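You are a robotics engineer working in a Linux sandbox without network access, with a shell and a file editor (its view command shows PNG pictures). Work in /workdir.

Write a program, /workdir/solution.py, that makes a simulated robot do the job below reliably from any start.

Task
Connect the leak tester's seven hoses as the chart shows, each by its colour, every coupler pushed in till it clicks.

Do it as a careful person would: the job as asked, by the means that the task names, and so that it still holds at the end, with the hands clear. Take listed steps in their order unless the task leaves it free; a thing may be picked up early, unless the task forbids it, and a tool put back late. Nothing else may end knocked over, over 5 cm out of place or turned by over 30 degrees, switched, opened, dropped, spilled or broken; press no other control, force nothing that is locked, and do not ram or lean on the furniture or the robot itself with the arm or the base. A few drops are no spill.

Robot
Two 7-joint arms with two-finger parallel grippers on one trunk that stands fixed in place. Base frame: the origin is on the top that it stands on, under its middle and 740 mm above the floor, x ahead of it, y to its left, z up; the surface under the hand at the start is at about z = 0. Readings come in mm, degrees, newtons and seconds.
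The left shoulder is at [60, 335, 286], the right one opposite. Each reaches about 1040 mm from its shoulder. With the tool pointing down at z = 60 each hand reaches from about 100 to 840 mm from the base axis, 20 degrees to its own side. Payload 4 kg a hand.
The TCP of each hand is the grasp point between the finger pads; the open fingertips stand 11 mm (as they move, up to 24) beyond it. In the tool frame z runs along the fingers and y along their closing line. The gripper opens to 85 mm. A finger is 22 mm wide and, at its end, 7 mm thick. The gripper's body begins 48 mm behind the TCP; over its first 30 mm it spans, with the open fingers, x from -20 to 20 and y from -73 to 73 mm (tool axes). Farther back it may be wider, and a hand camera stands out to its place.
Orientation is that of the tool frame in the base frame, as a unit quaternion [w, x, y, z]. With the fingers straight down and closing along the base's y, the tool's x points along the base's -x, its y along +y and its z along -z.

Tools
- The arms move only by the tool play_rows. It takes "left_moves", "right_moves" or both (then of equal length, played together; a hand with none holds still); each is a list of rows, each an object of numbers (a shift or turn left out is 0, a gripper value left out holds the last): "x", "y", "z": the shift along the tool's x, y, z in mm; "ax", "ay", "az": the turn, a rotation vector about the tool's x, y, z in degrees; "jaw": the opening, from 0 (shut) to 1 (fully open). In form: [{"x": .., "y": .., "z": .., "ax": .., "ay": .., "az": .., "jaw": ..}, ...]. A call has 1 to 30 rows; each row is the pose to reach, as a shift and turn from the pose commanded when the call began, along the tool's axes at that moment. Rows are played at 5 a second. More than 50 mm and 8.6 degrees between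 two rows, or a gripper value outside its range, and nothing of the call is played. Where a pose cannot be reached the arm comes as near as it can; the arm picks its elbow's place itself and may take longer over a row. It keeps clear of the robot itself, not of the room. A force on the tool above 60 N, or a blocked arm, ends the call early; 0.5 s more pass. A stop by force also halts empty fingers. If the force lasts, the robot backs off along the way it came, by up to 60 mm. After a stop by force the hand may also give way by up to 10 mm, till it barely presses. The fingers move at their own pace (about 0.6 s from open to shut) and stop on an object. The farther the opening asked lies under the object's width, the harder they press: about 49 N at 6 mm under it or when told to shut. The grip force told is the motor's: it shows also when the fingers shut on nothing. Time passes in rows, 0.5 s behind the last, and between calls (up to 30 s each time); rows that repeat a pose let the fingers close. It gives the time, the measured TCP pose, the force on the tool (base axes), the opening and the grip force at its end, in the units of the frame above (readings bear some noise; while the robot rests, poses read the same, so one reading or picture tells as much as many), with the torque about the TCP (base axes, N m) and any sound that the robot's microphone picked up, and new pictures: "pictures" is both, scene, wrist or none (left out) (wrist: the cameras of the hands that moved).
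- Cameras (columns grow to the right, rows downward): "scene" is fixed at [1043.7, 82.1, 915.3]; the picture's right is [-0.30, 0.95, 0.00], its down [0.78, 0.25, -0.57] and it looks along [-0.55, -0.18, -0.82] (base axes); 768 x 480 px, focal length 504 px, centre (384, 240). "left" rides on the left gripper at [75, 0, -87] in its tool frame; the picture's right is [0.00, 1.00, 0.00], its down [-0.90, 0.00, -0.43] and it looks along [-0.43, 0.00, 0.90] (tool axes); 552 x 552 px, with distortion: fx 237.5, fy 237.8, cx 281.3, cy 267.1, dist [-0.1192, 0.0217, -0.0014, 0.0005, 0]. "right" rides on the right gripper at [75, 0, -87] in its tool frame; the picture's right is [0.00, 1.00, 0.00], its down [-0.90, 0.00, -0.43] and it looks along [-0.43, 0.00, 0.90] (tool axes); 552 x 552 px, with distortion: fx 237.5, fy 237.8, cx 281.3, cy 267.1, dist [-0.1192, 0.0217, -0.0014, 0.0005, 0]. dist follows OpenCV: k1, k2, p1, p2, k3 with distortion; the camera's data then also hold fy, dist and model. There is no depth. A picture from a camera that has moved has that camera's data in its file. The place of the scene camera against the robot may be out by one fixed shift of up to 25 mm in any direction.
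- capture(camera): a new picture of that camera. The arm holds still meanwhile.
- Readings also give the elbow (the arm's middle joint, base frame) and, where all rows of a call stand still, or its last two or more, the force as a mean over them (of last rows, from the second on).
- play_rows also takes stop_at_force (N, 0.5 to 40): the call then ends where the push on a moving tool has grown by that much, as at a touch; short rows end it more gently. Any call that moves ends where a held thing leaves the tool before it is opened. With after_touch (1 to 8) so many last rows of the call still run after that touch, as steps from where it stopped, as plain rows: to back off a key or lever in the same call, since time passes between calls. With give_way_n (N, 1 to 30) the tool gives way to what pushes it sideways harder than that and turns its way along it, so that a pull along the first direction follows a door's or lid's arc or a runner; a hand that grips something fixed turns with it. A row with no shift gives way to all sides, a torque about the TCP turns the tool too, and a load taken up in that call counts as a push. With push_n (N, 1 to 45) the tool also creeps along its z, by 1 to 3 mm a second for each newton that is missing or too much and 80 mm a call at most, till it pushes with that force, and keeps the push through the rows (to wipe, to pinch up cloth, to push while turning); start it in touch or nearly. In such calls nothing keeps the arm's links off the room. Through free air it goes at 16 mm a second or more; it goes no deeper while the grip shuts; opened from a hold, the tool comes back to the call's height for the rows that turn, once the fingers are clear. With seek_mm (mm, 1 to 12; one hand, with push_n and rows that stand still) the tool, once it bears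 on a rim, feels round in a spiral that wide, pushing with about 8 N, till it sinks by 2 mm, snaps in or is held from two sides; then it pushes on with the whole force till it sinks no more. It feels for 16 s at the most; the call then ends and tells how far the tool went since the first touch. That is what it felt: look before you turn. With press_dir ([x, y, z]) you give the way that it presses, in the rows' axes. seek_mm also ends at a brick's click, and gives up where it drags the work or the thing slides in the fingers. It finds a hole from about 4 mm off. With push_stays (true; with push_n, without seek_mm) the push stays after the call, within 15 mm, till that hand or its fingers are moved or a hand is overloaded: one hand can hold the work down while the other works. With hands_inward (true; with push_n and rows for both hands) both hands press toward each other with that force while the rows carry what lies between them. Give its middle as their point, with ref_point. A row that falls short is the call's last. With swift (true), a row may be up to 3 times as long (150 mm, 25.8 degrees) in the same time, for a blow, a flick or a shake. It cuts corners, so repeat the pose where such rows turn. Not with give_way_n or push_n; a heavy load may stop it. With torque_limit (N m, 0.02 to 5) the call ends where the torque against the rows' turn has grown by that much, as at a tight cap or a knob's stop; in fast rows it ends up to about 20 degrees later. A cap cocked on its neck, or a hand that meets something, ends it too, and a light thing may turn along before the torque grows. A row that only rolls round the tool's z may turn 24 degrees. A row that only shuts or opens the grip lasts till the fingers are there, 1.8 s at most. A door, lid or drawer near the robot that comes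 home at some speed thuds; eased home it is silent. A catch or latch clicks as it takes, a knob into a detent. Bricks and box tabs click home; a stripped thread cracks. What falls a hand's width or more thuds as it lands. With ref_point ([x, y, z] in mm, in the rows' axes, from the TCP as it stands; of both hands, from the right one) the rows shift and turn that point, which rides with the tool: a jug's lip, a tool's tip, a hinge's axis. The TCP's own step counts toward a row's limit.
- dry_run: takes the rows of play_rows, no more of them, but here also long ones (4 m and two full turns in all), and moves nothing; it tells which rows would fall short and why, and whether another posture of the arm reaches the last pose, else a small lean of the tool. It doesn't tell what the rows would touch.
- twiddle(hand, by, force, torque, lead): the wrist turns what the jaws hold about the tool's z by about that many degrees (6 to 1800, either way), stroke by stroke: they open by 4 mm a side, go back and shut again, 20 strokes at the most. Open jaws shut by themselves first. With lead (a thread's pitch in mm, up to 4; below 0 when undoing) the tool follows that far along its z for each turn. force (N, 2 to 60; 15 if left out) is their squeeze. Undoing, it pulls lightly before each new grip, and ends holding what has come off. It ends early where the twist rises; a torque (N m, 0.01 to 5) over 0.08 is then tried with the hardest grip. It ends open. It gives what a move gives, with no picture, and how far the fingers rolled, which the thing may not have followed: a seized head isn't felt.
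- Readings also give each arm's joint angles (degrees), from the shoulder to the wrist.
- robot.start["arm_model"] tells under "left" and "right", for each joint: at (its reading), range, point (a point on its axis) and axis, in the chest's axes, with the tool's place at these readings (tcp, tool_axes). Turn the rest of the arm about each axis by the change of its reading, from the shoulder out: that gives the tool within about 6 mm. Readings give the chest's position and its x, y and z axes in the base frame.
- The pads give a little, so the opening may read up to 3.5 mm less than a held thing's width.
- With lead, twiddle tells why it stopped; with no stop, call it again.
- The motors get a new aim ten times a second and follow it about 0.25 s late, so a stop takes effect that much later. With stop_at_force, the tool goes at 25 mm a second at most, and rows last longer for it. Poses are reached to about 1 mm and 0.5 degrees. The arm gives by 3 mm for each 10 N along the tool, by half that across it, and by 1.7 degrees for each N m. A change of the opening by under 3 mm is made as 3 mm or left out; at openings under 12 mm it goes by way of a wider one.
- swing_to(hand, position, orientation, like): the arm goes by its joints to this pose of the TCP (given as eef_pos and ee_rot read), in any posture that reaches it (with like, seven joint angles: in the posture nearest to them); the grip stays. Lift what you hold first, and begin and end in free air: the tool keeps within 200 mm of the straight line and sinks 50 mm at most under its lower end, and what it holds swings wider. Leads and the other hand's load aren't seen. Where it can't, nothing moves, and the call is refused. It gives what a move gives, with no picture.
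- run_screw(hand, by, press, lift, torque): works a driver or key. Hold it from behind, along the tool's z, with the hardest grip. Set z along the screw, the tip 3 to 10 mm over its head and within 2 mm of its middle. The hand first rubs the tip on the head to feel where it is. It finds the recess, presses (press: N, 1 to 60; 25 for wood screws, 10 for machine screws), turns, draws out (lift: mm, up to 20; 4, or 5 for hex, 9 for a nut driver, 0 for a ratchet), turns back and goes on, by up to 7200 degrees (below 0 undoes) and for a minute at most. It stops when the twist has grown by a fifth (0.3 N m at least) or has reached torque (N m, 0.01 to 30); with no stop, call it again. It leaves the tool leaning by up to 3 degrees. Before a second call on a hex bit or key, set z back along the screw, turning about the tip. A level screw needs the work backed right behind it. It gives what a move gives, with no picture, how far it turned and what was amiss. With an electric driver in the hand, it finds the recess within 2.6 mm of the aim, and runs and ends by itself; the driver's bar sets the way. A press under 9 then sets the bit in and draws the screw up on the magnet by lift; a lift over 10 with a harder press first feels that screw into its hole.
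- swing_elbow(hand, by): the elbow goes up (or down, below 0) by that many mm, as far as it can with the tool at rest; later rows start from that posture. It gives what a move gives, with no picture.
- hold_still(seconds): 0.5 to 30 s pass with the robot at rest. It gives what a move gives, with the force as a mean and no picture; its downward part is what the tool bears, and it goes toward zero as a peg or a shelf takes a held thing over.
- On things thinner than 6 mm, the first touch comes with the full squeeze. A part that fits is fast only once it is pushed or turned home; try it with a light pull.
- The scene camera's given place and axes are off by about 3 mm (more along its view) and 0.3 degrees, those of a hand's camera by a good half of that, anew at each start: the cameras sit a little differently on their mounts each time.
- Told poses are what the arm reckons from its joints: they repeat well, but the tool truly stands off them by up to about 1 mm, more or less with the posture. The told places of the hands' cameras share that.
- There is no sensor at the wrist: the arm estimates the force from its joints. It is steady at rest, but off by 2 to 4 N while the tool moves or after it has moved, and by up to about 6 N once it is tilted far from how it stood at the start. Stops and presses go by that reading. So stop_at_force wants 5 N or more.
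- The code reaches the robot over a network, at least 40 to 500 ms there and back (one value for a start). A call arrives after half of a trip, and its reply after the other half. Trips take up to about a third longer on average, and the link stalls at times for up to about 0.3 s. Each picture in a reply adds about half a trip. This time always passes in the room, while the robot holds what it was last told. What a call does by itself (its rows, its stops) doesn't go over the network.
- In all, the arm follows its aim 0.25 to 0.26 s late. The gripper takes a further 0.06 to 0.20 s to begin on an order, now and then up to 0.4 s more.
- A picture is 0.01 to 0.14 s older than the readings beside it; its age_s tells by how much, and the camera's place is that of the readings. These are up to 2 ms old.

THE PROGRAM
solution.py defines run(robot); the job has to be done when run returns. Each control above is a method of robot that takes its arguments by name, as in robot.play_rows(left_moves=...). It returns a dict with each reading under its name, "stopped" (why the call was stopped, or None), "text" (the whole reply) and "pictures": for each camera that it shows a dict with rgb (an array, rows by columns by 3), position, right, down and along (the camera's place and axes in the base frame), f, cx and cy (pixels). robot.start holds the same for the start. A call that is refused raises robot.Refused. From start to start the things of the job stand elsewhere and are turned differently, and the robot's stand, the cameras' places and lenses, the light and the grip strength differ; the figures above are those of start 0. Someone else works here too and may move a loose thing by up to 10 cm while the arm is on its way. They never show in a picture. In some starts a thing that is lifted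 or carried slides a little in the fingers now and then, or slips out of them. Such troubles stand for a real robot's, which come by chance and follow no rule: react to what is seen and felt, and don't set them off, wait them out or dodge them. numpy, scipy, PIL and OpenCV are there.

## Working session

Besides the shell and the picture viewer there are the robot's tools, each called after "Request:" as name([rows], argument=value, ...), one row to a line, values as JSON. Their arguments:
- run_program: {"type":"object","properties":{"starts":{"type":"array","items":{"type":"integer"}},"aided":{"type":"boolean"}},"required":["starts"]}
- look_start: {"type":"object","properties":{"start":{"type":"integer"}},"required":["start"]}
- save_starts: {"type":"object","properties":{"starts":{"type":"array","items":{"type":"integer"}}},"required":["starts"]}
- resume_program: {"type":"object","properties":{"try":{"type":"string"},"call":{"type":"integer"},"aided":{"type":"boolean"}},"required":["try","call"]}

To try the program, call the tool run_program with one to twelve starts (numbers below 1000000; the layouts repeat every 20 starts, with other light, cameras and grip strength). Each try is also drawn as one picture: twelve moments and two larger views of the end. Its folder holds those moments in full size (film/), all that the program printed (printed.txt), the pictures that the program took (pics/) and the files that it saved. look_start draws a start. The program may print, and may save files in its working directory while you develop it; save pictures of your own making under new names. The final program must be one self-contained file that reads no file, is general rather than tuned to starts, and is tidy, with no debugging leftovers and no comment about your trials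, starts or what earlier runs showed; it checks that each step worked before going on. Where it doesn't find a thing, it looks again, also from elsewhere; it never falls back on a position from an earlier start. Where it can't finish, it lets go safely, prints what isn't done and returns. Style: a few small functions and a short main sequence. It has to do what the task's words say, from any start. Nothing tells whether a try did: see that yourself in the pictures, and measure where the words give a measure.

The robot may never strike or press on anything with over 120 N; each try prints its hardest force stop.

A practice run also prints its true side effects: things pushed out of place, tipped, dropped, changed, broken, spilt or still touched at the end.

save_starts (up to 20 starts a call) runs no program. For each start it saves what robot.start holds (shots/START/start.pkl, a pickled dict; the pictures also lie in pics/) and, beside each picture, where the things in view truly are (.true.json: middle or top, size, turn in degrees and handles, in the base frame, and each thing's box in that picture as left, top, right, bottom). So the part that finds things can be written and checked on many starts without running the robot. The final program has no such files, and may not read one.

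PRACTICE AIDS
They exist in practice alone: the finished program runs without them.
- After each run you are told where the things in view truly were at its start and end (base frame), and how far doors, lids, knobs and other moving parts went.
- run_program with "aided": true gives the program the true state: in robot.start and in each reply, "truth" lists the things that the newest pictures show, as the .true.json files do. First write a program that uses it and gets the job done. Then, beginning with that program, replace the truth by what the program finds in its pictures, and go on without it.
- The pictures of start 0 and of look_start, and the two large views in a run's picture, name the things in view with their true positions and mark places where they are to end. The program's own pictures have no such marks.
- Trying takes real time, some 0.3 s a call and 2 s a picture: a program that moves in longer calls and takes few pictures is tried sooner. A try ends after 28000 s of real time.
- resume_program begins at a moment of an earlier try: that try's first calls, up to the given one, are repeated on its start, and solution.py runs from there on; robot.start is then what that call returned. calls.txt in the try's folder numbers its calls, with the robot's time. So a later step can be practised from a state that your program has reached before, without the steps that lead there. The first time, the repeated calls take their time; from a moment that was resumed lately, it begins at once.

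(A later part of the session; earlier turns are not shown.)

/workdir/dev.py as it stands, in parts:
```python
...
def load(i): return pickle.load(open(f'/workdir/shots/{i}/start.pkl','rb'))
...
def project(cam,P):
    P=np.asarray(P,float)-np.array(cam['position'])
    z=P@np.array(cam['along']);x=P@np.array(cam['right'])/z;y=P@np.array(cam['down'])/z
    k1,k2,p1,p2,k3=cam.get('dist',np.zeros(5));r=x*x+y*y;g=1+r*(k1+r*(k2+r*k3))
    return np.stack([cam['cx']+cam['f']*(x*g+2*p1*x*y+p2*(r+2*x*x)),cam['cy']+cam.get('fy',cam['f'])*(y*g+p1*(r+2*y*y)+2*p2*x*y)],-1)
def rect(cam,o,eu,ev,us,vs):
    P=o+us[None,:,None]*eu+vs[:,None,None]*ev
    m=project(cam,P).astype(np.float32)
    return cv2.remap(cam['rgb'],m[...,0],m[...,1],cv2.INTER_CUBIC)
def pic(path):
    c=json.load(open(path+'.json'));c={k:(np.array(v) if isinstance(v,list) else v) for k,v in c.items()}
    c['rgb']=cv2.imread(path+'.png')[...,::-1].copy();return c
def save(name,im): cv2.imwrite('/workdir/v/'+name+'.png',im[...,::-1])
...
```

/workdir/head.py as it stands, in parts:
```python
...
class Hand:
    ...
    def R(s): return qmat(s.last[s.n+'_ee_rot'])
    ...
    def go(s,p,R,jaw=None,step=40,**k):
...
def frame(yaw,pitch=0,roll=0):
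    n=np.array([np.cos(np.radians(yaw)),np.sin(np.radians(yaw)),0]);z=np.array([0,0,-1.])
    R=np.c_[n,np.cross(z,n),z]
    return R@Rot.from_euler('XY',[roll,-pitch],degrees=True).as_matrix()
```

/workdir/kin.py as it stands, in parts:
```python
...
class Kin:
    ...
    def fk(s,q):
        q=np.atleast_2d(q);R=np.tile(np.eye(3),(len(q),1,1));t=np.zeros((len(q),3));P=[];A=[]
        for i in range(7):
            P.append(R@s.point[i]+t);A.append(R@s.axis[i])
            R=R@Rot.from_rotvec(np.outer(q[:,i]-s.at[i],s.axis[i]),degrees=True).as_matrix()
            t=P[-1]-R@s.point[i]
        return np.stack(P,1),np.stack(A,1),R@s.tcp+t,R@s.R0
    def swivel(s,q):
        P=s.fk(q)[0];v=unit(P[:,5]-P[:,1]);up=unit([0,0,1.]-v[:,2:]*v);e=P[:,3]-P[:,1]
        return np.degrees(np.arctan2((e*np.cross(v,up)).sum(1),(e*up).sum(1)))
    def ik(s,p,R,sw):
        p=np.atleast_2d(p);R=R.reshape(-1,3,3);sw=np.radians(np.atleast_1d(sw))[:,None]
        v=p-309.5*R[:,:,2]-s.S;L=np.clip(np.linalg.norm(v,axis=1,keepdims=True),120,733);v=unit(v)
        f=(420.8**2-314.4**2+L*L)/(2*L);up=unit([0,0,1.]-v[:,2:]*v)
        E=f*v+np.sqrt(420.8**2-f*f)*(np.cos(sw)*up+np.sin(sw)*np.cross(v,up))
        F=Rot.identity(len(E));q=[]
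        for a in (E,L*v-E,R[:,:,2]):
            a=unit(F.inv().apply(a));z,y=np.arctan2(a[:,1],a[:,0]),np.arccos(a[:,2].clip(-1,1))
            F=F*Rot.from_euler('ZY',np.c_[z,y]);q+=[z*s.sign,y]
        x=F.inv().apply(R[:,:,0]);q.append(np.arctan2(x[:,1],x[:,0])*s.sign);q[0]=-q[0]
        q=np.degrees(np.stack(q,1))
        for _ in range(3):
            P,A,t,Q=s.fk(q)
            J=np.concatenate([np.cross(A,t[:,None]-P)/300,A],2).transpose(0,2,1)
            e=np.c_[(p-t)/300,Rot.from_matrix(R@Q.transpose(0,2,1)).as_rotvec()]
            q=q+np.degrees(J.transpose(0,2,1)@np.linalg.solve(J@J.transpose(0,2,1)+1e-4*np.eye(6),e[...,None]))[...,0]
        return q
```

```bash
cd /workdir; sed -i 's/q.append(np.arctan2(x\[:,1\],x\[:,0\])\*s.sign)/q.append(np.arctan2(-x[:,1],-x[:,0])*s.sign)/' kin.py; python3 -c "
from dev import *
from kin import *
for name in ('right','left'):
  k=Kin(load(10),name)
  for f in ('003',):
    for n,rows,kw,r in pickle.load(open(f'runs/{f}_start10/log.pkl','rb'))[:5 if name=='right' else 1]:
        q=np.array(r[name+'_joint angles']);P,A,t,R=k.fk(q);sw=k.swivel(q)
        print(sw,k.ik(t,R,sw)[0]-q, k.swivel(k.ik(t,R,sw)))
"
cat head.py kin.py > solution.py; cat >> solution.py <<'EOF'
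def run(robot):
    h=Hand(robot,'right');k=Kin(robot.start,'right')
    def sw(): return k.swivel(np.array(h.last['right_joint angles']))[0].round(1)
    def swing(p,R,s):
        q=k.ik(np.array(p,float),R,s)[0];t=time.time();t0=h.last['time']
        try: h.last=robot.swing_to(hand='right',position=list(map(float,p)),orientation=Rot.from_matrix(R).as_quat(scalar_first=True).tolist(),like=q.tolist())
        except robot.Refused as e: print('refused',e);return
        print('swing',s,'->',sw(),'real',round(time.time()-t,1),'sim',round(h.last['time']-t0,1),h.p-p,Rot.from_matrix(R.T@h.R).as_rotvec(degrees=True),np.array(h.last['right_joint angles'])-q,h.last['stopped'],[l for l in h.last['text'].split('\n') if not l.startswith(('left','right_','time','chest','right j'))])
    Z=np.array([0,0,1.])
    P=np.array([560,-400,330.]);R=frame(-20,10)
    for s in (0,45,80,-45):
        swing(P,R,s)
        h.go(P-60*Z,R,step=20);print(sw())
        h.go(P,R,step=20);print(sw())
        h.go(P+[40,40,0],frame(0,10),step=20);print(sw())
    swing(P,R,0)
    swing(P+[5,0,0],R,0)
    swing(P+[50,0,0],R,0)
    swing(P+[50,100,0],frame(10,0,20),0)
    swing(P+[-200,-100,0],frame(-90,0,0),0)
    print(robot.dry_run(right_moves=[{'z':100},{'z':200,'x':600}])['text'])
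EOF
```

```text
[-37.6] [-0.5 -0.9 -1.7 -0.   1.1 -0.6 -1.1] [-36.]
[-39.5] [-0.5 -0.7 -1.5 -0.   0.8 -0.6 -0.8] [-38.2]
[-41.7] [-0.4 -0.7 -1.2 -0.   0.8 -0.7 -0.9] [-40.6]
[-32.7] [-0.2 -1.2 -1.2 -0.   1.1 -0.8 -1.6] [-31.1]
[-25.1] [-0.6 -0.2 -1.3 -0.   1.  -0.3 -0.6] [-24.]
[1.2] [-0.9  0.  -1.2 -0.   0.2 -0.  -0.2] [0.8]
```

Request:
run_program(starts=[10,0,4])

```text
start 10: the program ran to its end; ended at 48 s after 22 calls; force stops 0; side effects: none; picture: runs/006_start10/film.png
truly, at the start (base frame, mm): blue hose middle [304.0, -381.0, 3.0]; blue coupler middle [203.0, -360.0, 8.0], turned 64.0 degrees; blue coupler middle [226.0, -314.0, 8.0], turned 64.0 degrees; white hose middle [375.0, -253.0, 4.0]; white coupler middle [272.0, -248.0, 8.0], turned 73.0 degrees; white coupler middle [287.0, -199.0, 8.0], turned 72.0 degrees; black hose middle [427.0, -207.0, 10.0]; black coupler middle [389.0, -116.0, 8.0], turned -150.0 degrees; black coupler middle [433.0, -114.0, 9.0], turned 168.0 degrees; green hose middle [547.0, -124.0, 4.0]; green coupler middle [473.0, -52.0, 8.0], turned 31.0 degrees; green coupler middle [518.0, -25.0, 8.0], turned 31.0 degrees; orange hose middle [627.0, -9.0, 3.0]; orange coupler middle [533.0, 29.0, 8.0], turned 55.0 degrees; orange coupler middle [562.0, 72.0, 8.0], turned 55.0 degrees; yellow hose middle [742.0, -22.0, 4.0]
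truly, at the end (base frame, mm): blue hose middle [304.0, -381.0, 3.0]; blue coupler middle [203.0, -360.0, 8.0], turned 64.0 degrees; blue coupler middle [226.0, -314.0, 8.0], turned 64.0 degrees; white hose middle [375.0, -253.0, 4.0]; white coupler middle [272.0, -248.0, 8.0], turned 73.0 degrees; white coupler middle [287.0, -199.0, 8.0], turned 72.0 degrees; black hose middle [427.0, -207.0, 10.0]; black coupler middle [389.0, -116.0, 8.0], turned -150.0 degrees; black coupler middle [433.0, -114.0, 9.0], turned 168.0 degrees; green hose middle [547.0, -124.0, 4.0]; green coupler middle [473.0, -52.0, 8.0], turned 31.0 degrees; green coupler middle [518.0, -25.0, 8.0], turned 31.0 degrees; orange hose middle [627.0, -9.0, 3.0]; orange coupler middle [533.0, 29.0, 8.0], turned 55.0 degrees; orange coupler middle [562.0, 72.0, 8.0], turned 55.0 degrees; yellow hose middle [742.0, -22.0, 4.0]
2.4 [ 599.6 -359.5  329.8] [-4.1, 42.3, -3.0, 41.0, 2.3, 106.8, 1.8] [1.3, 0.4, 0.7] [-0.22, 0.07, 0.12] 85.1 0.0 None []
3.8
swing 45 -> 42.7 real 4.8 sim 3.1 [ 0.  -0.4  0.5] [ 0.2  0.1 -0.1] [ 0.7 -1.2  3.8  0.  -2.6 -1.   1.8] None []
right 2.3 t 16.9 [ 559.5 -399.7  269.3] [-32.2, 45.5, -53.8, 62.2, 30.0, 96.0, -33.6] [0.7, 0.1, 0.0] [-0.22, -0.04, 0.0] 85.1 0.0 None []
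40.7
right 1.9 t 18.3 [ 560.4 -400.7  331.1] [-30.1, 44.0, -54.7, 51.9, 29.4, 105.9, -31.5] [0.8, -0.7, 2.0] [-0.03, -0.04, -0.14] 85.1 0.2 None []
42.3
right 1.6 t 19.4 [ 600.1 -359.8  329.3] [-18.0, 49.6, -53.8, 39.5, 36.8, 112.4, -14.3] [0.6, -1.2, 1.5] [-0.15, 0.04, 0.0] 85.1 0.0 None []
46.0
swing 80 -> 78.0 real 3.0 sim 2.4 [-0.1  0.1  0.1] [ 0.1  0.1 -0.2] [-0.1 -1.   2.3  0.  -1.9 -1.2  1.1] None []
right 2.0 t 23.2 [ 559.6 -400.1  269.7] [-37.3, 55.5, -78.8, 61.9, 47.4, 104.5, -45.1] [2.0, 0.8, 1.2] [-0.27, 0.15, 0.05] 85.1 0.0 None []
64.7
right 2.0 t 24.6 [ 560.5 -399.8  330.2] [-33.1, 49.3, -71.2, 52.1, 40.9, 109.9, -38.2] [0.7, -1.3, 0.1] [0.07, 0.04, -0.14] 85.1 0.1 None []
57.4
right 1.7 t 25.7 [ 599.6 -359.2  329.4] [-19.9, 52.6, -66.3, 39.7, 46.0, 115.2, -18.4] [1.2, -1.6, 0.3] [0.0, 0.12, -0.12] 85.1 0.1 None []
57.4
swing -45 -> -41.8 real 8.6 sim 6.3 [0.  0.  0.1] [-0.2 -0.1 -0.2] [-0.8 -0.5 -2.4 -0.3  1.5 -0.4 -0.8] None []
right 2.3 t 33.3 [ 559.9 -399.6  269.5] [16.6, 43.4, 56.7, 64.9, -32.9, 98.0, 12.6] [1.2, -0.9, 1.6] [-0.02, 0.12, -0.02] 85.1 0.0 None []
-40.1
right 2.0 t 34.7 [ 559.9 -400.6  330. ] [14.3, 41.6, 57.3, 55.2, -32.6, 107.4, 10.1] [0.0, -0.4, 0.5] [0.0, -0.01, -0.06] 85.1 0.1 None []
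-41.1
right 1.7 t 35.9 [ 599.8 -359.6  330.2] [13.8, 46.2, 51.3, 42.5, -31.5, 111.3, 20.1] [0.7, -0.6, 0.4] [-0.06, 0.03, -0.08] 85.1 0.0 None []
-40.1
swing 0 -> 0.7 real 4.8 sim 3.1 [ 0.5 -0.4 -0.1] [-0.   0.1 -0.1] [ 0.2  0.   0.5 -0.  -0.2 -0.1  0.3] None []
swing 0 -> 0.6 real 1.5 sim 0.8 [ 0.2  0.2 -0.1] [-0.   0.1 -0.1] [ 0.3 -0.   0.6  0.1 -0.3 -0.1  0.3] None []
swing 0 -> 0.8 real 2.2 sim 1.5 [ 0.2 -0.1 -0.5] [-0.   0.1 -0.1] [ 0.3 -0.1  1.   0.1 -0.6 -0.1  0.4] None []
swing 0 -> 2.1 real 3.2 sim 2.2 [-0.7  0.2 -0.1] [-0.1  0.1  0.1] [-0.6 -0.2 -1.5  0.5  0.9 -0.5 -0.5] None []
swing 0 -> -0.3 real 7.0 sim 4.6 [-0.1  0.  -0.4] [-0.1 -0.2 -0.2] [ 3.1  0.   3.6 -0.1 -0.5  0.1  0.8] None []
right hand would fall short: row 2 (row 2: joint 4 at its end (1 is at the shoulder); short by 122.0 mm and 0.0 degrees; no clear posture reaches the last pose from here)

start 0: the program ran to its end; ended at 48 s after 22 calls; force stops 0; side effects: none; picture: runs/006_start0/film.png
truly, at the start (base frame, mm): blue hose middle [358.0, -405.0, 4.0]; blue coupler middle [272.0, -349.0, 8.0], turned 42.0 degrees; blue coupler middle [310.0, -314.0, 8.0], turned 42.0 degrees; white hose middle [334.0, -336.0, 5.0]; white coupler middle [260.0, -265.0, 8.0], turned 32.0 degrees; white coupler middle [303.0, -239.0, 8.0], turned 30.0 degrees; black hose middle [442.0, -185.0, 4.0]; black coupler middle [356.0, -130.0, 8.0], turned 43.0 degrees; black coupler middle [393.0, -95.0, 8.0], turned 43.0 degrees; green hose middle [546.0, -88.0, 4.0]; green coupler middle [457.0, -38.0, 8.0], turned 46.0 degrees; green coupler middle [493.0, 0.0, 8.0], turned 46.0 degrees; orange hose middle [669.0, 1.0, 4.0]; orange coupler middle [567.0, -1.0, 8.0], turned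 76.0 degrees; orange coupler middle [579.0, 49.0, 8.0], turned 76.0 degrees; yellow hose middle [743.0, 78.0, 6.0]
truly, at the end (base frame, mm): blue hose middle [358.0, -405.0, 4.0]; blue coupler middle [272.0, -349.0, 8.0], turned 42.0 degrees; blue coupler middle [310.0, -314.0, 8.0], turned 42.0 degrees; white hose middle [334.0, -336.0, 5.0]; white coupler middle [260.0, -265.0, 8.0], turned 32.0 degrees; white coupler middle [303.0, -239.0, 8.0], turned 30.0 degrees; black hose middle [442.0, -185.0, 4.0]; black coupler middle [356.0, -130.0, 8.0], turned 43.0 degrees; black coupler middle [393.0, -95.0, 8.0], turned 43.0 degrees; green hose middle [546.0, -88.0, 4.0]; green coupler middle [457.0, -38.0, 8.0], turned 46.0 degrees; green coupler middle [493.0, 0.0, 8.0], turned 46.0 degrees; orange hose middle [669.0, 1.0, 4.0]; orange coupler middle [567.0, -1.0, 8.0], turned 76.0 degrees; orange coupler middle [579.0, 49.0, 8.0], turned 76.0 degrees; yellow hose middle [743.0, 78.0, 6.0]
600.3 -359.7  330.1] [-4.2, 42.3, -3.6, 40.9, 2.7, 106.8, 2.0] [-0.5, -0.6, 0.0] [-0.11, -0.18, -0.03] 85.2 0.0 None []
4.2
swing 45 -> 42.4 real 4.7 sim 3.1 [ 0.3 -0.5  0.3] [0.  0.1 0.2] [ 0.9 -1.2  4.2  0.  -2.9 -1.   1.6] None []
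right 2.4 t 16.4 [ 559.1 -399.8  269.3] [-32.8, 45.9, -55.1, 62.2, 30.5, 96.2, -33.8] [0.1, 0.2, 1.2] [-0.4, -0.27, -0.01] 85.2 0.0 None []
41.8
right 1.8 t 17.8 [ 560.5 -399.1  331.3] [-29.9, 43.6, -54.1, 52.3, 29.0, 105.4, -31.7] [0.0, 0.5, 0.0] [-0.19, -0.27, 0.11] 85.2 0.0 None []
41.6
right 1.5 t 19.0 [ 599.5 -360.5  328.7] [-18.6, 50.0, -55.4, 39.5, 37.5, 112.7, -14.2] [-0.4, 0.4, -0.7] [-0.3, 0.02, -0.21] 85.2 0.0 None []
47.4
swing 80 -> 78.1 real 3.2 sim 2.3 [-0.1  0.4  0.4] [-0.  -0.   0.1] [-0.1 -0.9  2.3  0.  -1.9 -1.1  0.7] None []
right 2.0 t 22.7 [ 559.9 -400.7  269.3] [-37.2, 55.5, -78.8, 61.7, 47.5, 104.6, -44.8] [0.0, -0.3, -0.2] [-0.18, -0.04, 0.06] 85.2 0.1 None []
64.7
right 1.5 t 24.1 [ 559.9 -399.8  330.7] [-33.3, 49.3, -71.5, 52.2, 40.9, 109.9, -38.3] [0.0, 1.0, 0.5] [-0.24, -0.2, 0.19] 85.2 0.0 None []
57.6
right 1.6 t 25.2 [ 600.2 -360.5  329.1] [-20.0, 52.6, -66.1, 39.5, 45.8, 115.1, -18.1] [0.1, -0.4, 0.6] [-0.02, -0.05, 0.11] 85.2 0.1 None []
57.3
swing -45 -> -42.0 real 9.1 sim 6.3 [0.4 0.5 0.1] [-0.1 -0.1 -0.3] [-0.6 -0.4 -2.1 -0.2  1.2 -0.4 -0.6] None []
right 2.2 t 32.9 [ 559.7 -400.7  269.4] [16.5, 43.6, 57.0, 64.7, -33.1, 98.3, 12.7] [-1.0, -0.2, 1.5] [-0.12, -0.54, 0.08] 85.2 0.0 None []
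-40.4
right 2.0 t 34.2 [ 559.7 -399.8  330.1] [14.8, 41.6, 58.1, 55.6, -32.8, 107.2, 10.6] [0.1, 0.2, 1.3] [-0.22, -0.04, -0.05] 85.2 0.1 None []
-41.6
right 1.7 t 35.4 [ 599.7 -360.7  330.2] [14.1, 46.1, 52.1, 42.9, -31.8, 111.1, 20.2] [0.3, -0.1, -0.3] [-0.43, -0.06, 0.05] 85.2 0.0 None []
-40.7
swing 0 -> 0.9 real 4.7 sim 3.1 [-0.2 -0.1 -0.2] [-0.  -0.1  0. ] [ 0.1  0.1  0.2 -0.1 -0.1  0.1  0. ] None []
swing 0 -> 0.8 real 1.5 sim 0.8 [-0.4  0.   0.1] [-0.  -0.1  0. ] [ 0.2  0.1  0.3 -0.1 -0.2  0.3  0.1] None []
swing 0 -> 1.1 real 2.3 sim 1.5 [ 0.  -0.3 -0.2] [-0.  -0.1 -0.1] [ 0.2  0.1  0.7 -0.2 -0.4  0.2  0.3] None []
swing 0 -> 1.5 real 3.2 sim 2.2 [-0.6  0.  -0.1] [-0.1 -0.1  0.1] [-0.2 -0.1 -0.6  0.2  0.4 -0.2 -0.3] None []
swing 0 -> -0.4 real 6.5 sim 4.6 [-0.3 -0.1  0.1] [0.  0.  0.1] [ 3.8 -0.2  4.3  0.2 -0.4  0.   0.4] None []
right hand would fall short: row 2 (row 2: joint 4 at its end (1 is at the shoulder); short by 122.0 mm and 0.0 degrees; no clear posture reaches the last pose from here)

start 4: the program ran to its end; ended at 51 s after 22 calls; force stops 0; side effects: none; picture: runs/006_start4/film.png
truly, at the start (base frame, mm): blue hose middle [312.0, -379.0, 3.0]; blue coupler middle [232.0, -314.0, 8.0], turned 36.0 degrees; blue coupler middle [274.0, -283.0, 8.0], turned 36.0 degrees; white hose middle [393.0, -354.0, 4.0]; white coupler middle [345.0, -263.0, 8.0], turned 13.0 degrees; white coupler middle [396.0, -251.0, 8.0], turned 13.0 degrees; black hose middle [494.0, -164.0, 5.0]; black coupler middle [391.0, -151.0, 8.0], turned 69.0 degrees; black coupler middle [412.0, -106.0, 9.0], turned 69.0 degrees; green hose middle [549.0, -137.0, 5.0]; green coupler middle [474.0, -75.0, 8.0], turned 36.0 degrees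; green coupler middle [504.0, -42.0, 8.0], turned 37.0 degrees; orange hose middle [631.0, -55.0, 4.0]; orange coupler middle [534.0, -20.0, 8.0], turned 56.0 degrees; orange coupler middle [564.0, 23.0, 8.0], turned 56.0 degrees; yellow hose middle [694.0, -15.0, 4.0]
truly, at the end (base frame, mm): blue hose middle [312.0, -379.0, 3.0]; blue coupler middle [232.0, -314.0, 8.0], turned 36.0 degrees; blue coupler middle [274.0, -283.0, 8.0], turned 36.0 degrees; white hose middle [393.0, -354.0, 4.0]; white coupler middle [345.0, -263.0, 8.0], turned 13.0 degrees; white coupler middle [396.0, -251.0, 8.0], turned 13.0 degrees; black hose middle [494.0, -164.0, 5.0]; black coupler middle [391.0, -151.0, 8.0], turned 69.0 degrees; black coupler middle [412.0, -106.0, 9.0], turned 69.0 degrees; green hose middle [549.0, -137.0, 5.0]; green coupler middle [474.0, -75.0, 8.0], turned 36.0 degrees; green coupler middle [504.0, -42.0, 8.0], turned 37.0 degrees; orange hose middle [631.0, -55.0, 4.0]; orange coupler middle [534.0, -20.0, 8.0], turned 56.0 degrees; orange coupler middle [564.0, 23.0, 8.0], turned 56.0 degrees; yellow hose middle [694.0, -15.0, 4.0]
.7  330.2] [-4.3, 42.3, -3.9, 41.0, 3.2, 106.8, 2.0] [-1.5, -0.4, -0.8] [-0.02, -0.35, -0.03] 85.2 0.1 None []
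4.4
swing 45 -> 42.6 real 5.0 sim 3.2 [ 0.1 -0.1  0.4] [-0.  -0.1 -0.1] [ 1.  -1.2  4.  -0.2 -2.6 -0.6  1.8] None []
right 2.4 t 17.4 [ 559.9 -399.7  269.4] [-32.5, 45.4, -53.9, 62.3, 29.7, 95.7, -33.3] [0.8, -0.8, 0.4] [-0.01, 0.04, 0.18] 85.2 0.1 None []
40.6
right 2.1 t 18.9 [ 559.9 -399.7  330.7] [-30.2, 43.7, -54.6, 52.6, 29.3, 105.3, -31.5] [0.4, -0.8, -1.7] [-0.1, 0.23, -0.09] 85.2 0.1 None []
41.9
right 1.9 t 20.3 [ 599.9 -360.1  329.1] [-18.1, 49.7, -53.7, 39.2, 36.4, 112.6, -14.3] [-0.8, -1.5, -2.4] [0.15, -0.25, -0.13] 85.2 0.0 None []
45.9
swing 80 -> 77.8 real 3.1 sim 2.5 [-0.3 -0.1 -0.6] [-0.  -0.   0.1] [-0.2 -1.1  2.5  0.2 -2.  -1.3  0.7] None []
right 2.0 t 24.1 [ 560.2 -400.3  270.1] [-37.1, 55.6, -79.0, 61.6, 47.7, 104.8, -44.9] [-0.8, 0.1, -0.1] [-0.18, -0.17, 0.17] 85.2 0.1 None []
64.9
right 1.8 t 25.5 [ 560.  -399.8  330.6] [-33.2, 49.2, -71.2, 52.2, 40.8, 109.8, -38.0] [0.1, -0.3, -2.1] [0.15, 0.05, -0.15] 85.2 0.0 None []
57.3
right 2.2 t 26.9 [ 600.2 -359.7  330.2] [-20.2, 52.5, -66.2, 39.6, 45.5, 114.9, -18.2] [0.1, -1.0, 1.4] [-0.08, -0.16, -0.11] 85.2 0.0 None []
57.3
swing -45 -> -41.9 real 9.1 sim 6.5 [0.5 0.2 0. ] [-0.1 -0.2 -0.3] [-0.9 -0.4 -2.3 -0.5  1.3 -0.2 -0.8] None []
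right 2.2 t 34.9 [ 560.1 -400.1  269.7] [16.5, 43.3, 56.8, 64.9, -33.1, 98.0, 12.7] [-0.5, -1.1, -1.0] [0.09, 0.0, -0.05] 85.2 0.0 None []
-40.1
right 2.3 t 36.5 [ 559.6 -399.3  330.9] [15.0, 41.5, 58.1, 55.6, -32.7, 107.1, 10.2] [-0.2, -0.1, -2.4] [0.07, 0.02, -0.07] 85.2 0.0 None []
-41.5
right 1.9 t 37.8 [ 599.7 -361.   328.6] [13.8, 46.6, 51.8, 42.3, -31.7, 111.6, 20.2] [-0.8, -1.7, -1.0] [0.25, -0.13, -0.2] 85.2 0.1 None []
-40.7
swing 0 -> 1.2 real 4.7 sim 3.3 [-0.2 -0.1  0.2] [-0.1  0.   0.1] [-0.1 -0.  -0.3  0.1  0.2  0.  -0.4] None []
swing 0 -> 1.2 real 1.9 sim 1.1 [-0.1 -0.1 -0.2] [-0.  -0.1  0.1] [-0.   0.1 -0.2 -0.1  0.2  0.1 -0.3] None []
swing 0 -> 1.4 real 2.4 sim 1.6 [-0.2 -0.1 -0.7] [-0.1 -0.1  0.1] [ 0.1  0.   0.3  0.  -0.1  0.  -0.1] None []
swing 0 -> 1.7 real 3.2 sim 2.4 [-0.4 -0.5 -0.2] [0.1 0.  0.1] [-0.4 -0.1 -0.8  0.2  0.4 -0.2 -0.2] None []
swing 0 -> -0.5 real 7.9 sim 4.7 [-0.1 -0.1  0.1] [ 0.2 -0.2  0.2] [ 4.3 -0.2  4.9  0.2 -0.7  0.   0.6] None []
right hand would fall short: row 2 (row 2: joint 4 at its end (1 is at the shoulder); short by 122.0 mm and 0.0 degrees; no clear posture reaches the last pose from here)
```

```bash
cd /workdir; ls -la --time-style=full-iso runs/*/printed.txt; cut -c1-300 runs/*_start4/printed.txt
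```

```text
-rw-r--r-- 1 agent agent 1917 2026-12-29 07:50:20.083520855 +0000 runs/003_start10/printed.txt
-rw-r--r-- 1 agent agent 5616 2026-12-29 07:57:11.427502382 +0000 runs/004_start10/printed.txt
-rw-r--r-- 1 agent agent 4843 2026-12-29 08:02:11.735488896 +0000 runs/005_start10/printed.txt
-rw-r--r-- 1 agent agent 2918 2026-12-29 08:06:57.571476059 +0000 runs/006_start0/printed.txt
-rw-r--r-- 1 agent agent 2906 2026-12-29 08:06:59.459475974 +0000 runs/006_start10/printed.txt
-rw-r--r-- 1 agent agent 2930 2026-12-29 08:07:02.900629051 +0000 runs/006_start4/printed.txt
swing 0 -> 1.6 real 13.0 sim 8.7 [-0.1  0.2 -0.3] [-0.2  0.1  0.1] [-0.3 -0.  -0.8  0.1  0.6 -0.1 -0.5] None []
right 2.4 t 10.0 [ 560.  -399.7  270.3] [-9.9, 36.4, -1.0, 62.8, -1.6, 91.0, -10.8] [-0.7, -0.8, 0.1] [0.05, -0.22, 0.04] 85.2 0.1 None []
1.6
right 2.0 t 11.3 [ 559.3 -399.7  330.2] [-9.6, 34.9, -0.7, 54.3, -1.5, 100.3, -11.2] [-1.6, -0.8, -2.1] [0.13, -0.38, -0.14] 85.2 0.0 None []
1.5
right 2.0 t 12.7 [ 600.  -360.7  330.2] [-4.3, 42.3, -3.9, 41.0, 3.2, 106.8, 2.0] [-1.5, -0.4, -0.8] [-0.02, -0.35, -0.03] 85.2 0.1 None []
4.4
swing 45 -> 42.6 real 5.0 sim 3.2 [ 0.1 -0.1  0.4] [-0.  -0.1 -0.1] [ 1.  -1.2  4.  -0.2 -2.6 -0.6  1.8] None []
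right 2.4 t 17.4 [ 559.9 -399.7  269.4] [-32.5, 45.4, -53.9, 62.3, 29.7, 95.7, -33.3] [0.8, -0.8, 0.4] [-0.01, 0.04, 0.18] 85.2 0.1 None []
40.6
right 2.1 t 18.9 [ 559.9 -399.7  330.7] [-30.2, 43.7, -54.6, 52.6, 29.3, 105.3, -31.5] [0.4, -0.8, -1.7] [-0.1, 0.23, -0.09] 85.2 0.1 None []
41.9
right 1.9 t 20.3 [ 599.9 -360.1  329.1] [-18.1, 49.7, -53.7, 39.2, 36.4, 112.6, -14.3] [-0.8, -1.5, -2.4] [0.15, -0.25, -0.13] 85.2 0.0 None []
45.9
swing 80 -> 77.8 real 3.1 sim 2.5 [-0.3 -0.1 -0.6] [-0.  -0.   0.1] [-0.2 -1.1  2.5  0.2 -2.  -1.3  0.7] None []
right 2.0 t 24.1 [ 560.2 -400.3  270.1] [-37.1, 55.6, -79.0, 61.6, 47.7, 104.8, -44.9] [-0.8, 0.1, -0.1] [-0.18, -0.17, 0.17] 85.2 0.1 None []
64.9
right 1.8 t 25.5 [ 560.  -399.8  330.6] [-33.2, 49.2, -71.2, 52.2, 40.8, 109.8, -38.0] [0.1, -0.3, -2.1] [0.15, 0.05, -0.15] 85.2 0.0 None []
57.3
right 2.2 t 26.9 [ 600.2 -359.7  330.2] [-20.2, 52.5, -66.2, 39.6, 45.5, 114.9, -18.2] [0.1, -1.0, 1.4] [-0.08, -0.16, -0.11] 85.2 0.0 None []
57.3
swing -45 -> -41.9 real 9.1 sim 6.5 [0.5 0.2 0. ] [-0.1 -0.2 -0.3] [-0.9 -0.4 -2.3 -0.5  1.3 -0.2 -0.8] None []
right 2.2 t 34.9 [ 560.1 -400.1  269.7] [16.5, 43.3, 56.8, 64.9, -33.1, 98.0, 12.7] [-0.5, -1.1, -1.0] [0.09, 0.0, -0.05] 85.2 0.0 None []
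-40.1
right 2.3 t 36.5 [ 559.6 -399.3  330.9] [15.0, 41.5, 58.1, 55.6, -32.7, 107.1, 10.2] [-0.2, -0.1, -2.4] [0.07, 0.02, -0.07] 85.2 0.0 None []
-41.5
right 1.9 t 37.8 [ 599.7 -361.   328.6] [13.8, 46.6, 51.8, 42.3, -31.7, 111.6, 20.2] [-0.8, -1.7, -1.0] [0.25, -0.13, -0.2] 85.2 0.1 None []
-40.7
swing 0 -> 1.2 real 4.7 sim 3.3 [-0.2 -0.1  0.2] [-0.1  0.   0.1] [-0.1 -0.  -0.3  0.1  0.2  0.  -0.4] None []
swing 0 -> 1.2 real 1.9 sim 1.1 [-0.1 -0.1 -0.2] [-0.  -0.1  0.1] [-0.   0.1 -0.2 -0.1  0.2  0.1 -0.3] None []
swing 0 -> 1.4 real 2.4 sim 1.6 [-0.2 -0.1 -0.7] [-0.1 -0.1  0.1] [ 0.1  0.   0.3  0.  -0.1  0.  -0.1] None []
swing 0 -> 1.7 real 3.2 sim 2.4 [-0.4 -0.5 -0.2] [0.1 0.  0.1] [-0.4 -0.1 -0.8  0.2  0.4 -0.2 -0.2] None []
swing 0 -> -0.5 real 7.9 sim 4.7 [-0.1 -0.1  0.1] [ 0.2 -0.2  0.2] [ 4.3 -0.2  4.9  0.2 -0.7  0.   0.6] None []
right hand would fall short: row 2 (row 2: joint 4 at its end (1 is at the shoulder); short by 122.0 mm and 0.0 degrees; no clear posture reaches the last pose from here)
```

```bash
cd /workdir; cat > t7.py <<'EOF'
from dev import *
from kin import *
LINK=[(1,2,48,48,5),(2,3,48,48,5),(3,4,48,42,4),(4,5,42,42,3),(5,6,42,40,4)]
def spheres(k,q):
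    P,A,t,R=k.fk(q);P=P[0];t=t[0];R=R[0];out=[]
    for i,j,r0,r1,n in LINK:
        for f in np.linspace(0,1,n): out.append((P[i]+f*(P[j]-P[i]),r0+f*(r1-r0)))
    for x,y,z,r in [(0,0,-105,40),(80,0,-97,30),(55,0,-155,30),(0,45,-55,24),(0,-45,-55,24)]: out.append((t+R@[x,y,z],r))
    return out
ims=[]
for i,sh in ((16,(0,-10,0)),(5,(-7,0,0))):
    s=load(i);c=s['pictures']['scene'];im=cv2.resize(c['rgb'],None,fx=2,fy=2)
    for name in ('left','right'):
        k=Kin(s,name)
        for p,r in spheres(k,np.array(s[name+'_joint angles'])):
            uv=project(c,p-sh)*2;z=(p-c['position'])@c['along']
            cv2.circle(im,tuple(int(x) for x in uv),int(2*r*c['f']/z),(255,0,0),1,cv2.LINE_AA)
    ims.append(im[:500,:1000] if i==5 else im[:500,500:1500])
log=pickle.load(open('runs/003_start10/log.pkl','rb'))
k=Kin(load(10),'right')
for j in (4,):
    r=log[j][3];c=r['pictures']['scene'];c=dict(c,position=c['position']+[7.7,-17.3,-12.2]);im=cv2.resize(c['rgb'],None,fx=2,fy=2)
    for p,rr in spheres(k,np.array(r['right_joint angles'])):
        uv=project(c,p)*2;z=(p-c['position'])@c['along']
        cv2.circle(im,tuple(int(x) for x in uv),int(2*rr*c['f']/z),(255,0,0),1,cv2.LINE_AA)
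    ims.append(im[:600,400:1400])
save('a',np.vstack(ims))
EOF
python3 t7.py
```

```text
Traceback (most recent call last):
  File "/workdir/t7.py", line 22, in <module>
    r=log[j][3];c=r['pictures']['scene'];c=dict(c,position=c['position']+[7.7,-17.3,-12.2]);im=cv2.resize(c['rgb'],None,fx=2,fy=2)
                  ~~~~~~~~~~~~~^^^^^^^^^
KeyError: 'scene'
```

View /workdir/v/a.png

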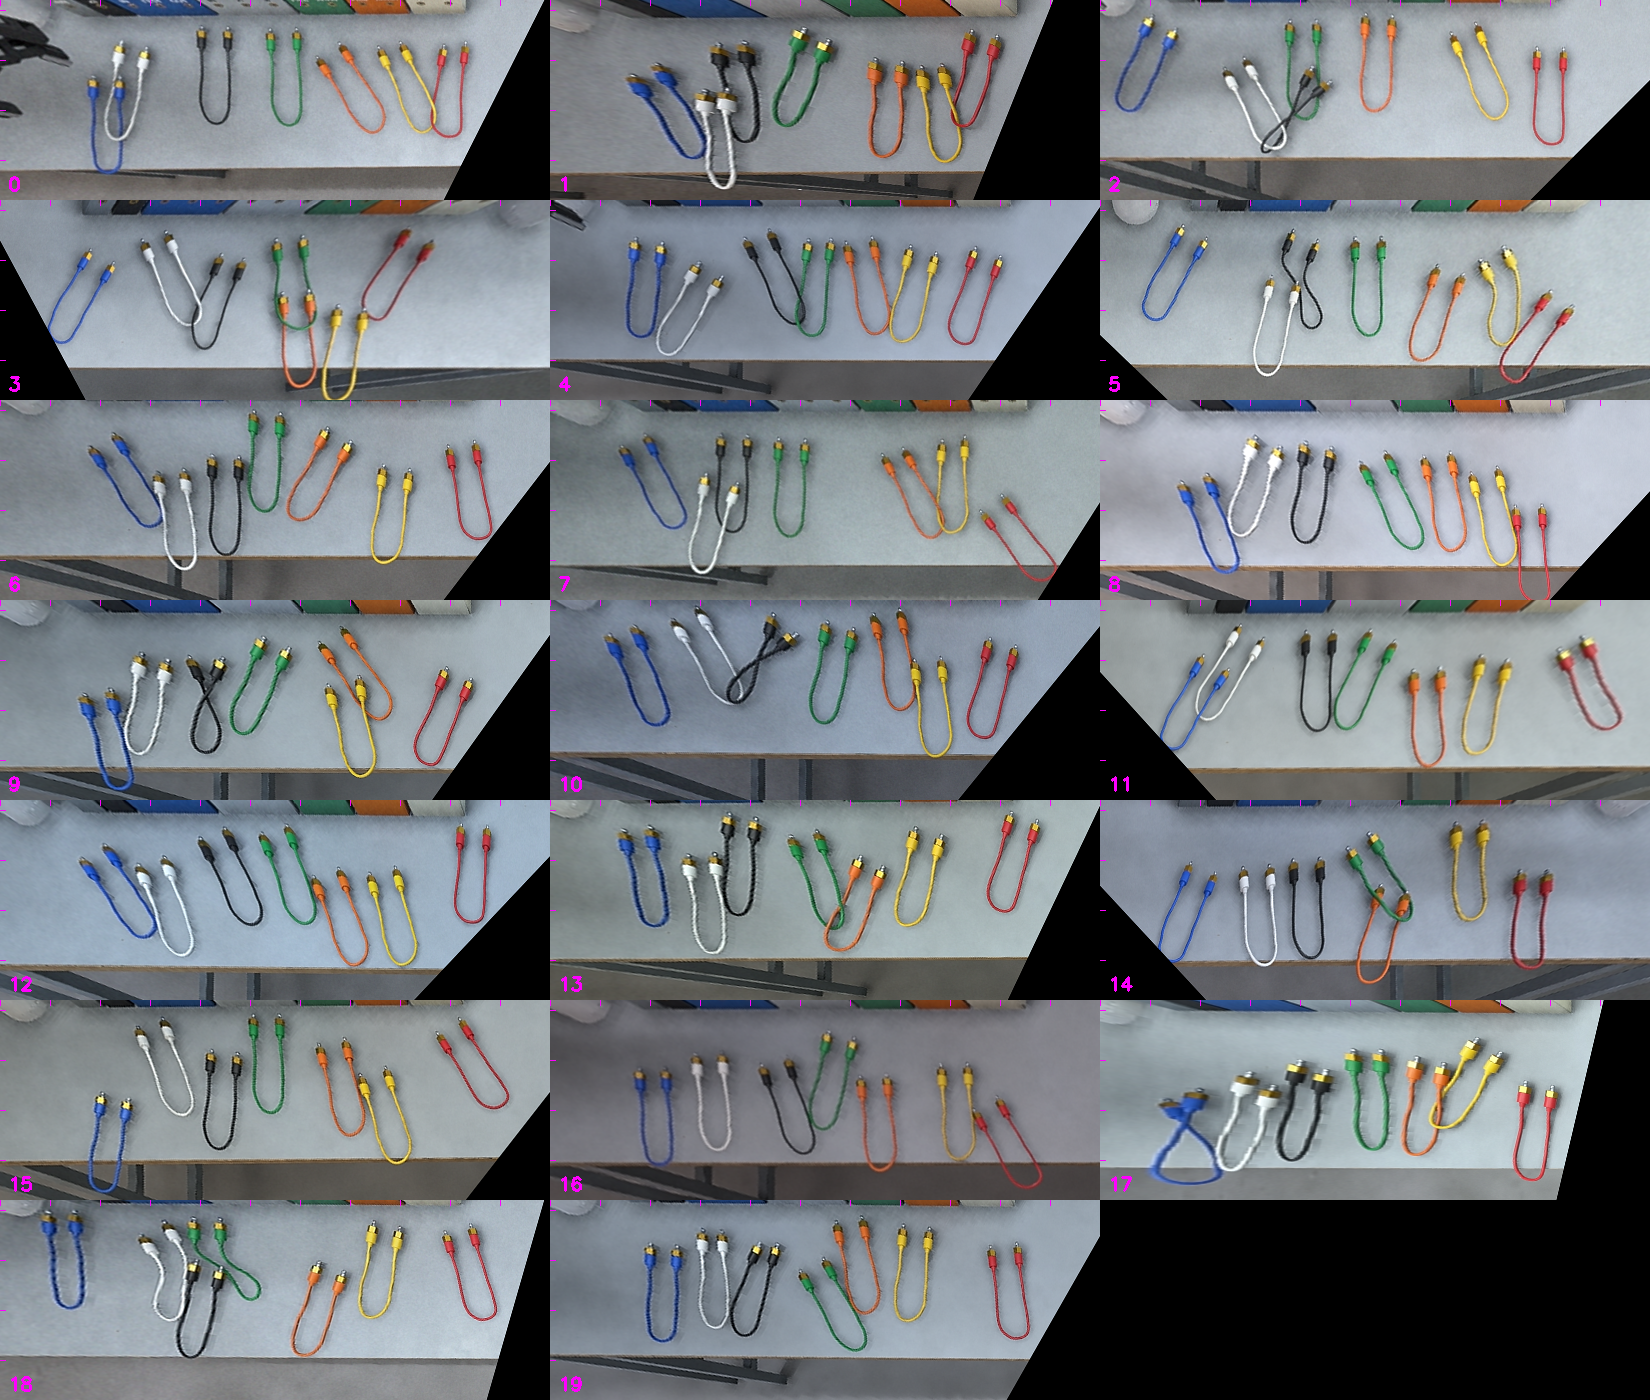

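```bash
cd /workdir; sed -i 's/for j in (4,):/for j in (5,):/' t7.py; python3 t7.py && python3 -c "
import cv2; a=cv2.imread('v/a.png'); cv2.imwrite('v/a.png',cv2.resize(a,None,fx=.8,fy=.8,interpolation=cv2.INTER_AREA))"
```

```text
(no output)
```

View /workdir/v/a.png

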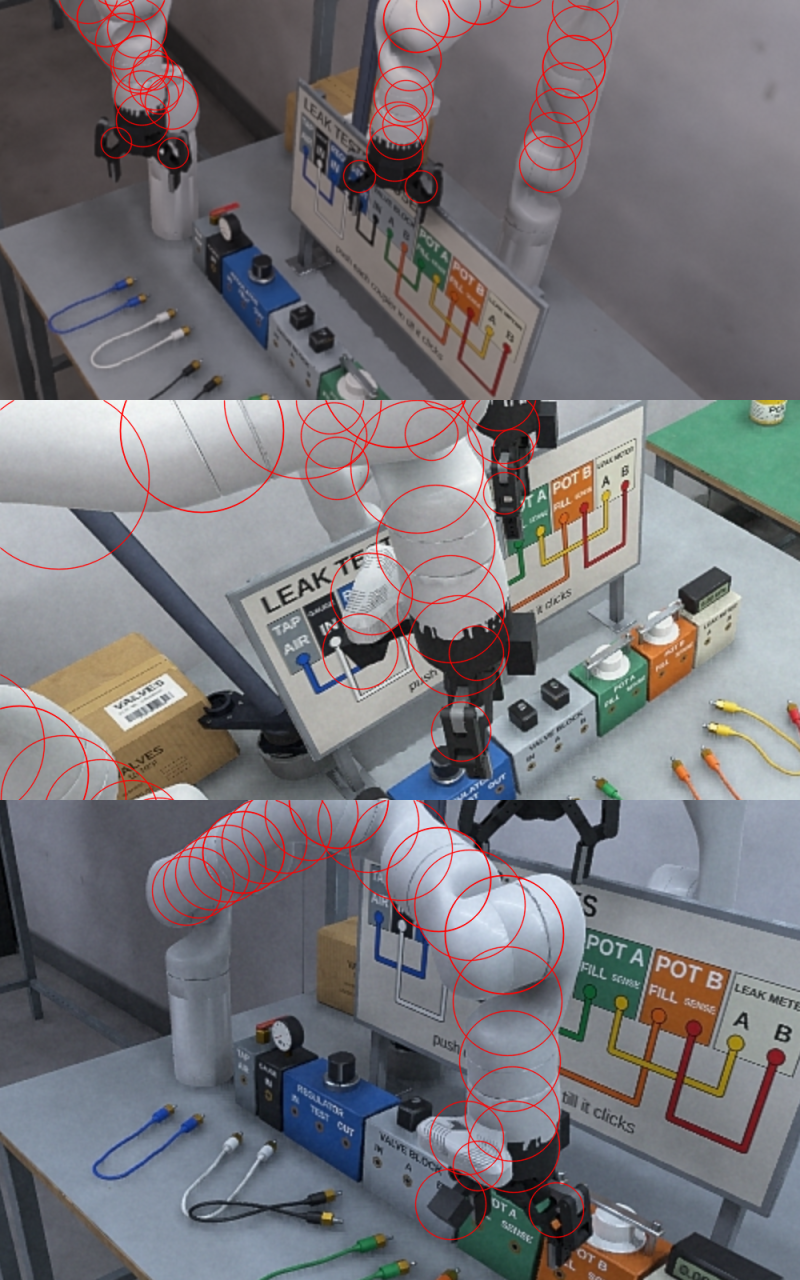

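```bash
cd /workdir; cat > t8.py <<'EOF'
from dev import *
from kin import *
ims=[]
s=load(5);c=s['pictures']['scene'];p=np.array(s['right_eef_pos']);R=Rot.from_quat(s['right_ee_rot'],scalar_first=True).as_matrix()
ims.append(rect(c,p-22*R[:,1],R[:,0],R[:,2],np.arange(-125,125,.5),np.arange(-200,30,.5)))
for i in (1,9):
    s=load(i);c=s['pictures']['scene'];p=np.array(s['left_eef_pos']);R=Rot.from_quat(s['left_ee_rot'],scalar_first=True).as_matrix()
    ims.append(rect(c,p-50*R[:,0],R[:,1],R[:,2],np.arange(-125,125,.5),np.arange(-200,30,.5)))
for im in ims:
    im[:]=(255*(im/255.)**.6).astype(np.uint8)
    for k in range(10,500,40): im[-10:,k]=(255,0,0)
    for k in range(0,460,40): im[k,:10]=(255,0,0)
    im[400,::4]=(255,0,0);im[::4,250]=(255,0,0)
a=np.array([170.5,-247.6,0]);b=np.array([674.3,256.6,0]);e=(b-a)/np.linalg.norm(b-a);n=np.array([e[1],-e[0],0]);Z=np.array([0,0,1.])
c=load(10)['pictures']['scene'];c=dict(c,position=c['position']+[7.7,-17.3,-12.2])
c2=pic('runs/003_start10/pics/002_right')
t=[rect(k,a-30*n,e,Z,np.arange(-20,730,.5),np.arange(190,90,-.5)) for k in (c,c2)]
for im in t:
    for k in range(0,200,20): im[k,::6]=(255,0,0)
save('a',np.vstack([np.hstack(ims)]+t))
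EOF
python3 t8.py
```

```text
(no output)
```

View /workdir/v/a.png

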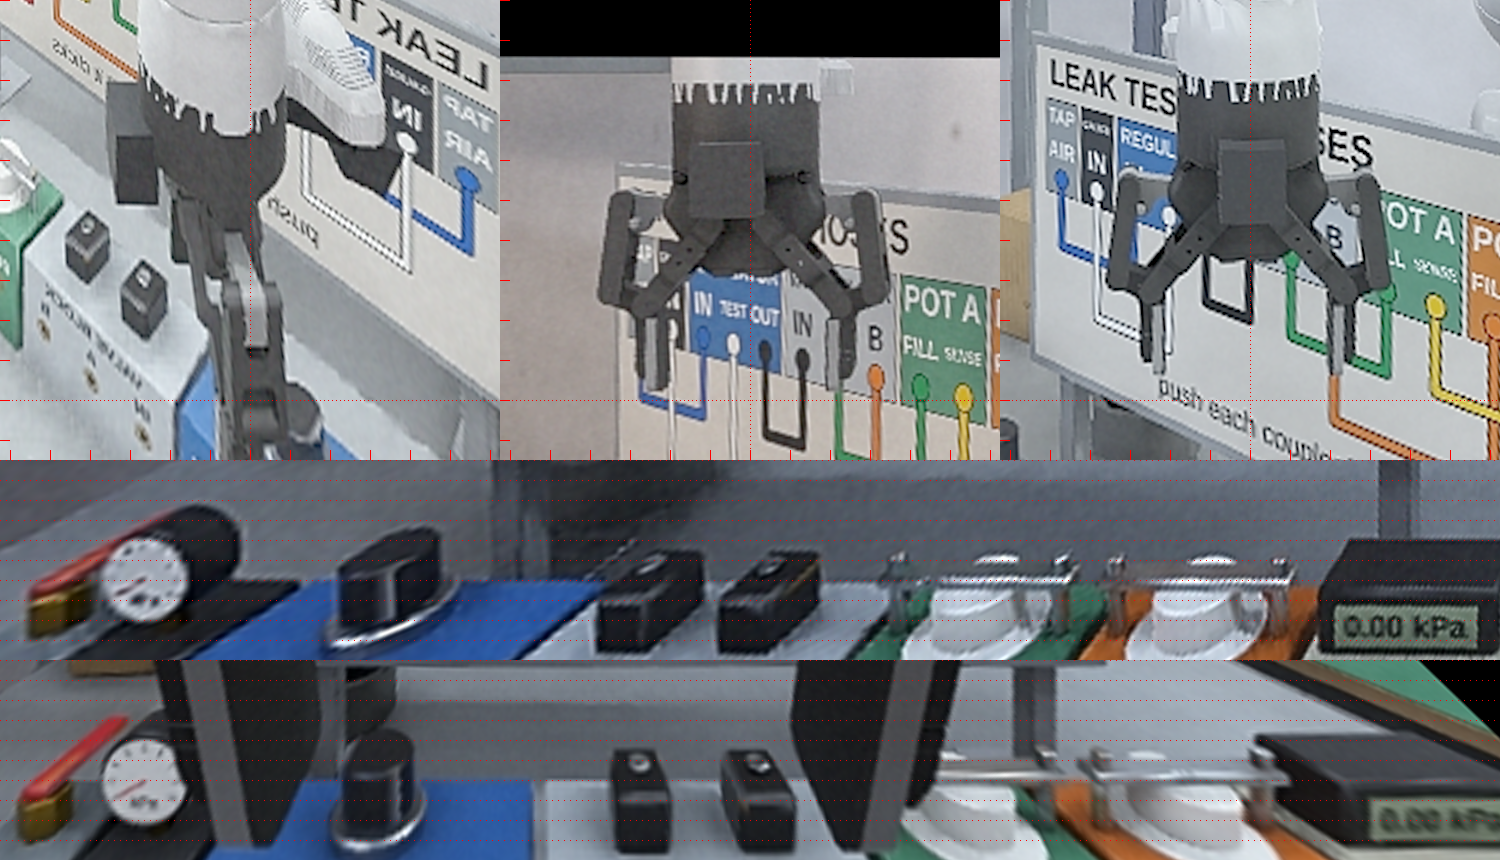

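```bash
cd /workdir; cat head.py | sed 's/^        print(s.n,round.*$//' > solution.py; cat >> solution.py <<'EOF'
def run(robot):
    a=np.array([170.5,-247.6,0]);yaw=45.02
    e=np.array([np.cos(np.radians(yaw)),np.sin(np.radians(yaw)),0]);n=np.array([e[1],-e[0],0]);Z=np.array([0,0,1.])
    T=lambda s,d,z:a+s*e+d*n+[0,0,z]
    h=Hand(robot,'right')
    R=frame(yaw-90,10);off=R[:,2]*17
    def rep(tag):
        p=h.p+h.R@[0,0,17]-a;F=np.array(h.last['right_contact_force'])
        print(tag,'d,s,z',np.array([p@n,p@e,p[2]]),'F',np.array([F@n,F@e,F[2]]),'t',h.last['time'],[l for l in h.last['text'].split('\n') if not l.startswith(('left','right_','time','chest','right j'))])
    def swing(p,R):
        h.last=robot.swing_to(hand='right',position=list(map(float,p)),orientation=Rot.from_matrix(R).as_quat(scalar_first=True).tolist(),like=h.last['right_joint angles'])
    def push(k,m,**kw):
        d=h.R.T@-n
        h.rows([dict(x=k*d[0]*i/m,y=k*d[1]*i/m,z=k*d[2]*i/m) for i in range(1,m+1)],**kw)
    for ds,dz in [(0,0),(0,2),(0,3.5),(0,5),(0,-2),(0,-3.5),(0,-5),(2,0),(3.5,0),(5,0),(-3.5,0)]:
        swing(T(328.3+ds,43,50+dz)-off,R);rep(f'{ds},{dz} from')
        push(20,5);rep('      to')
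        push(-20,2)
    swing(T(328.3,43,55)-off,R);rep('seek')
    d=(h.R.T@-n).tolist()
    h.rows([{}]*3,push_n=45,seek_mm=6,press_dir=d);rep('   ')
    for k in range(8):
        push(-10,3);rep('pull')
        if (h.p-a)@n>42:break
    for tilt in (8,-8):
        R2=frame(yaw-90,10+tilt);u=R2@R.T@-n
        swing(T(328.3,6,50)-37*u-R2[:,2]*17,R2);rep(f'tilt {tilt}')
        push(25,5);rep('    ')
        for k in range(4):
            push(8,3);rep('    ')
            if 'snap' in h.last['text']:break
        for k in range(9):
            push(-12,3);rep('pull')
            if (h.p-a)@n>42:break
EOF
sed -n 25,27p runs/004_start10/calls.txt
```

```text
25 46.9 s play_rows
26 48.0 s play_rows
27 49.4 s play_rows
```

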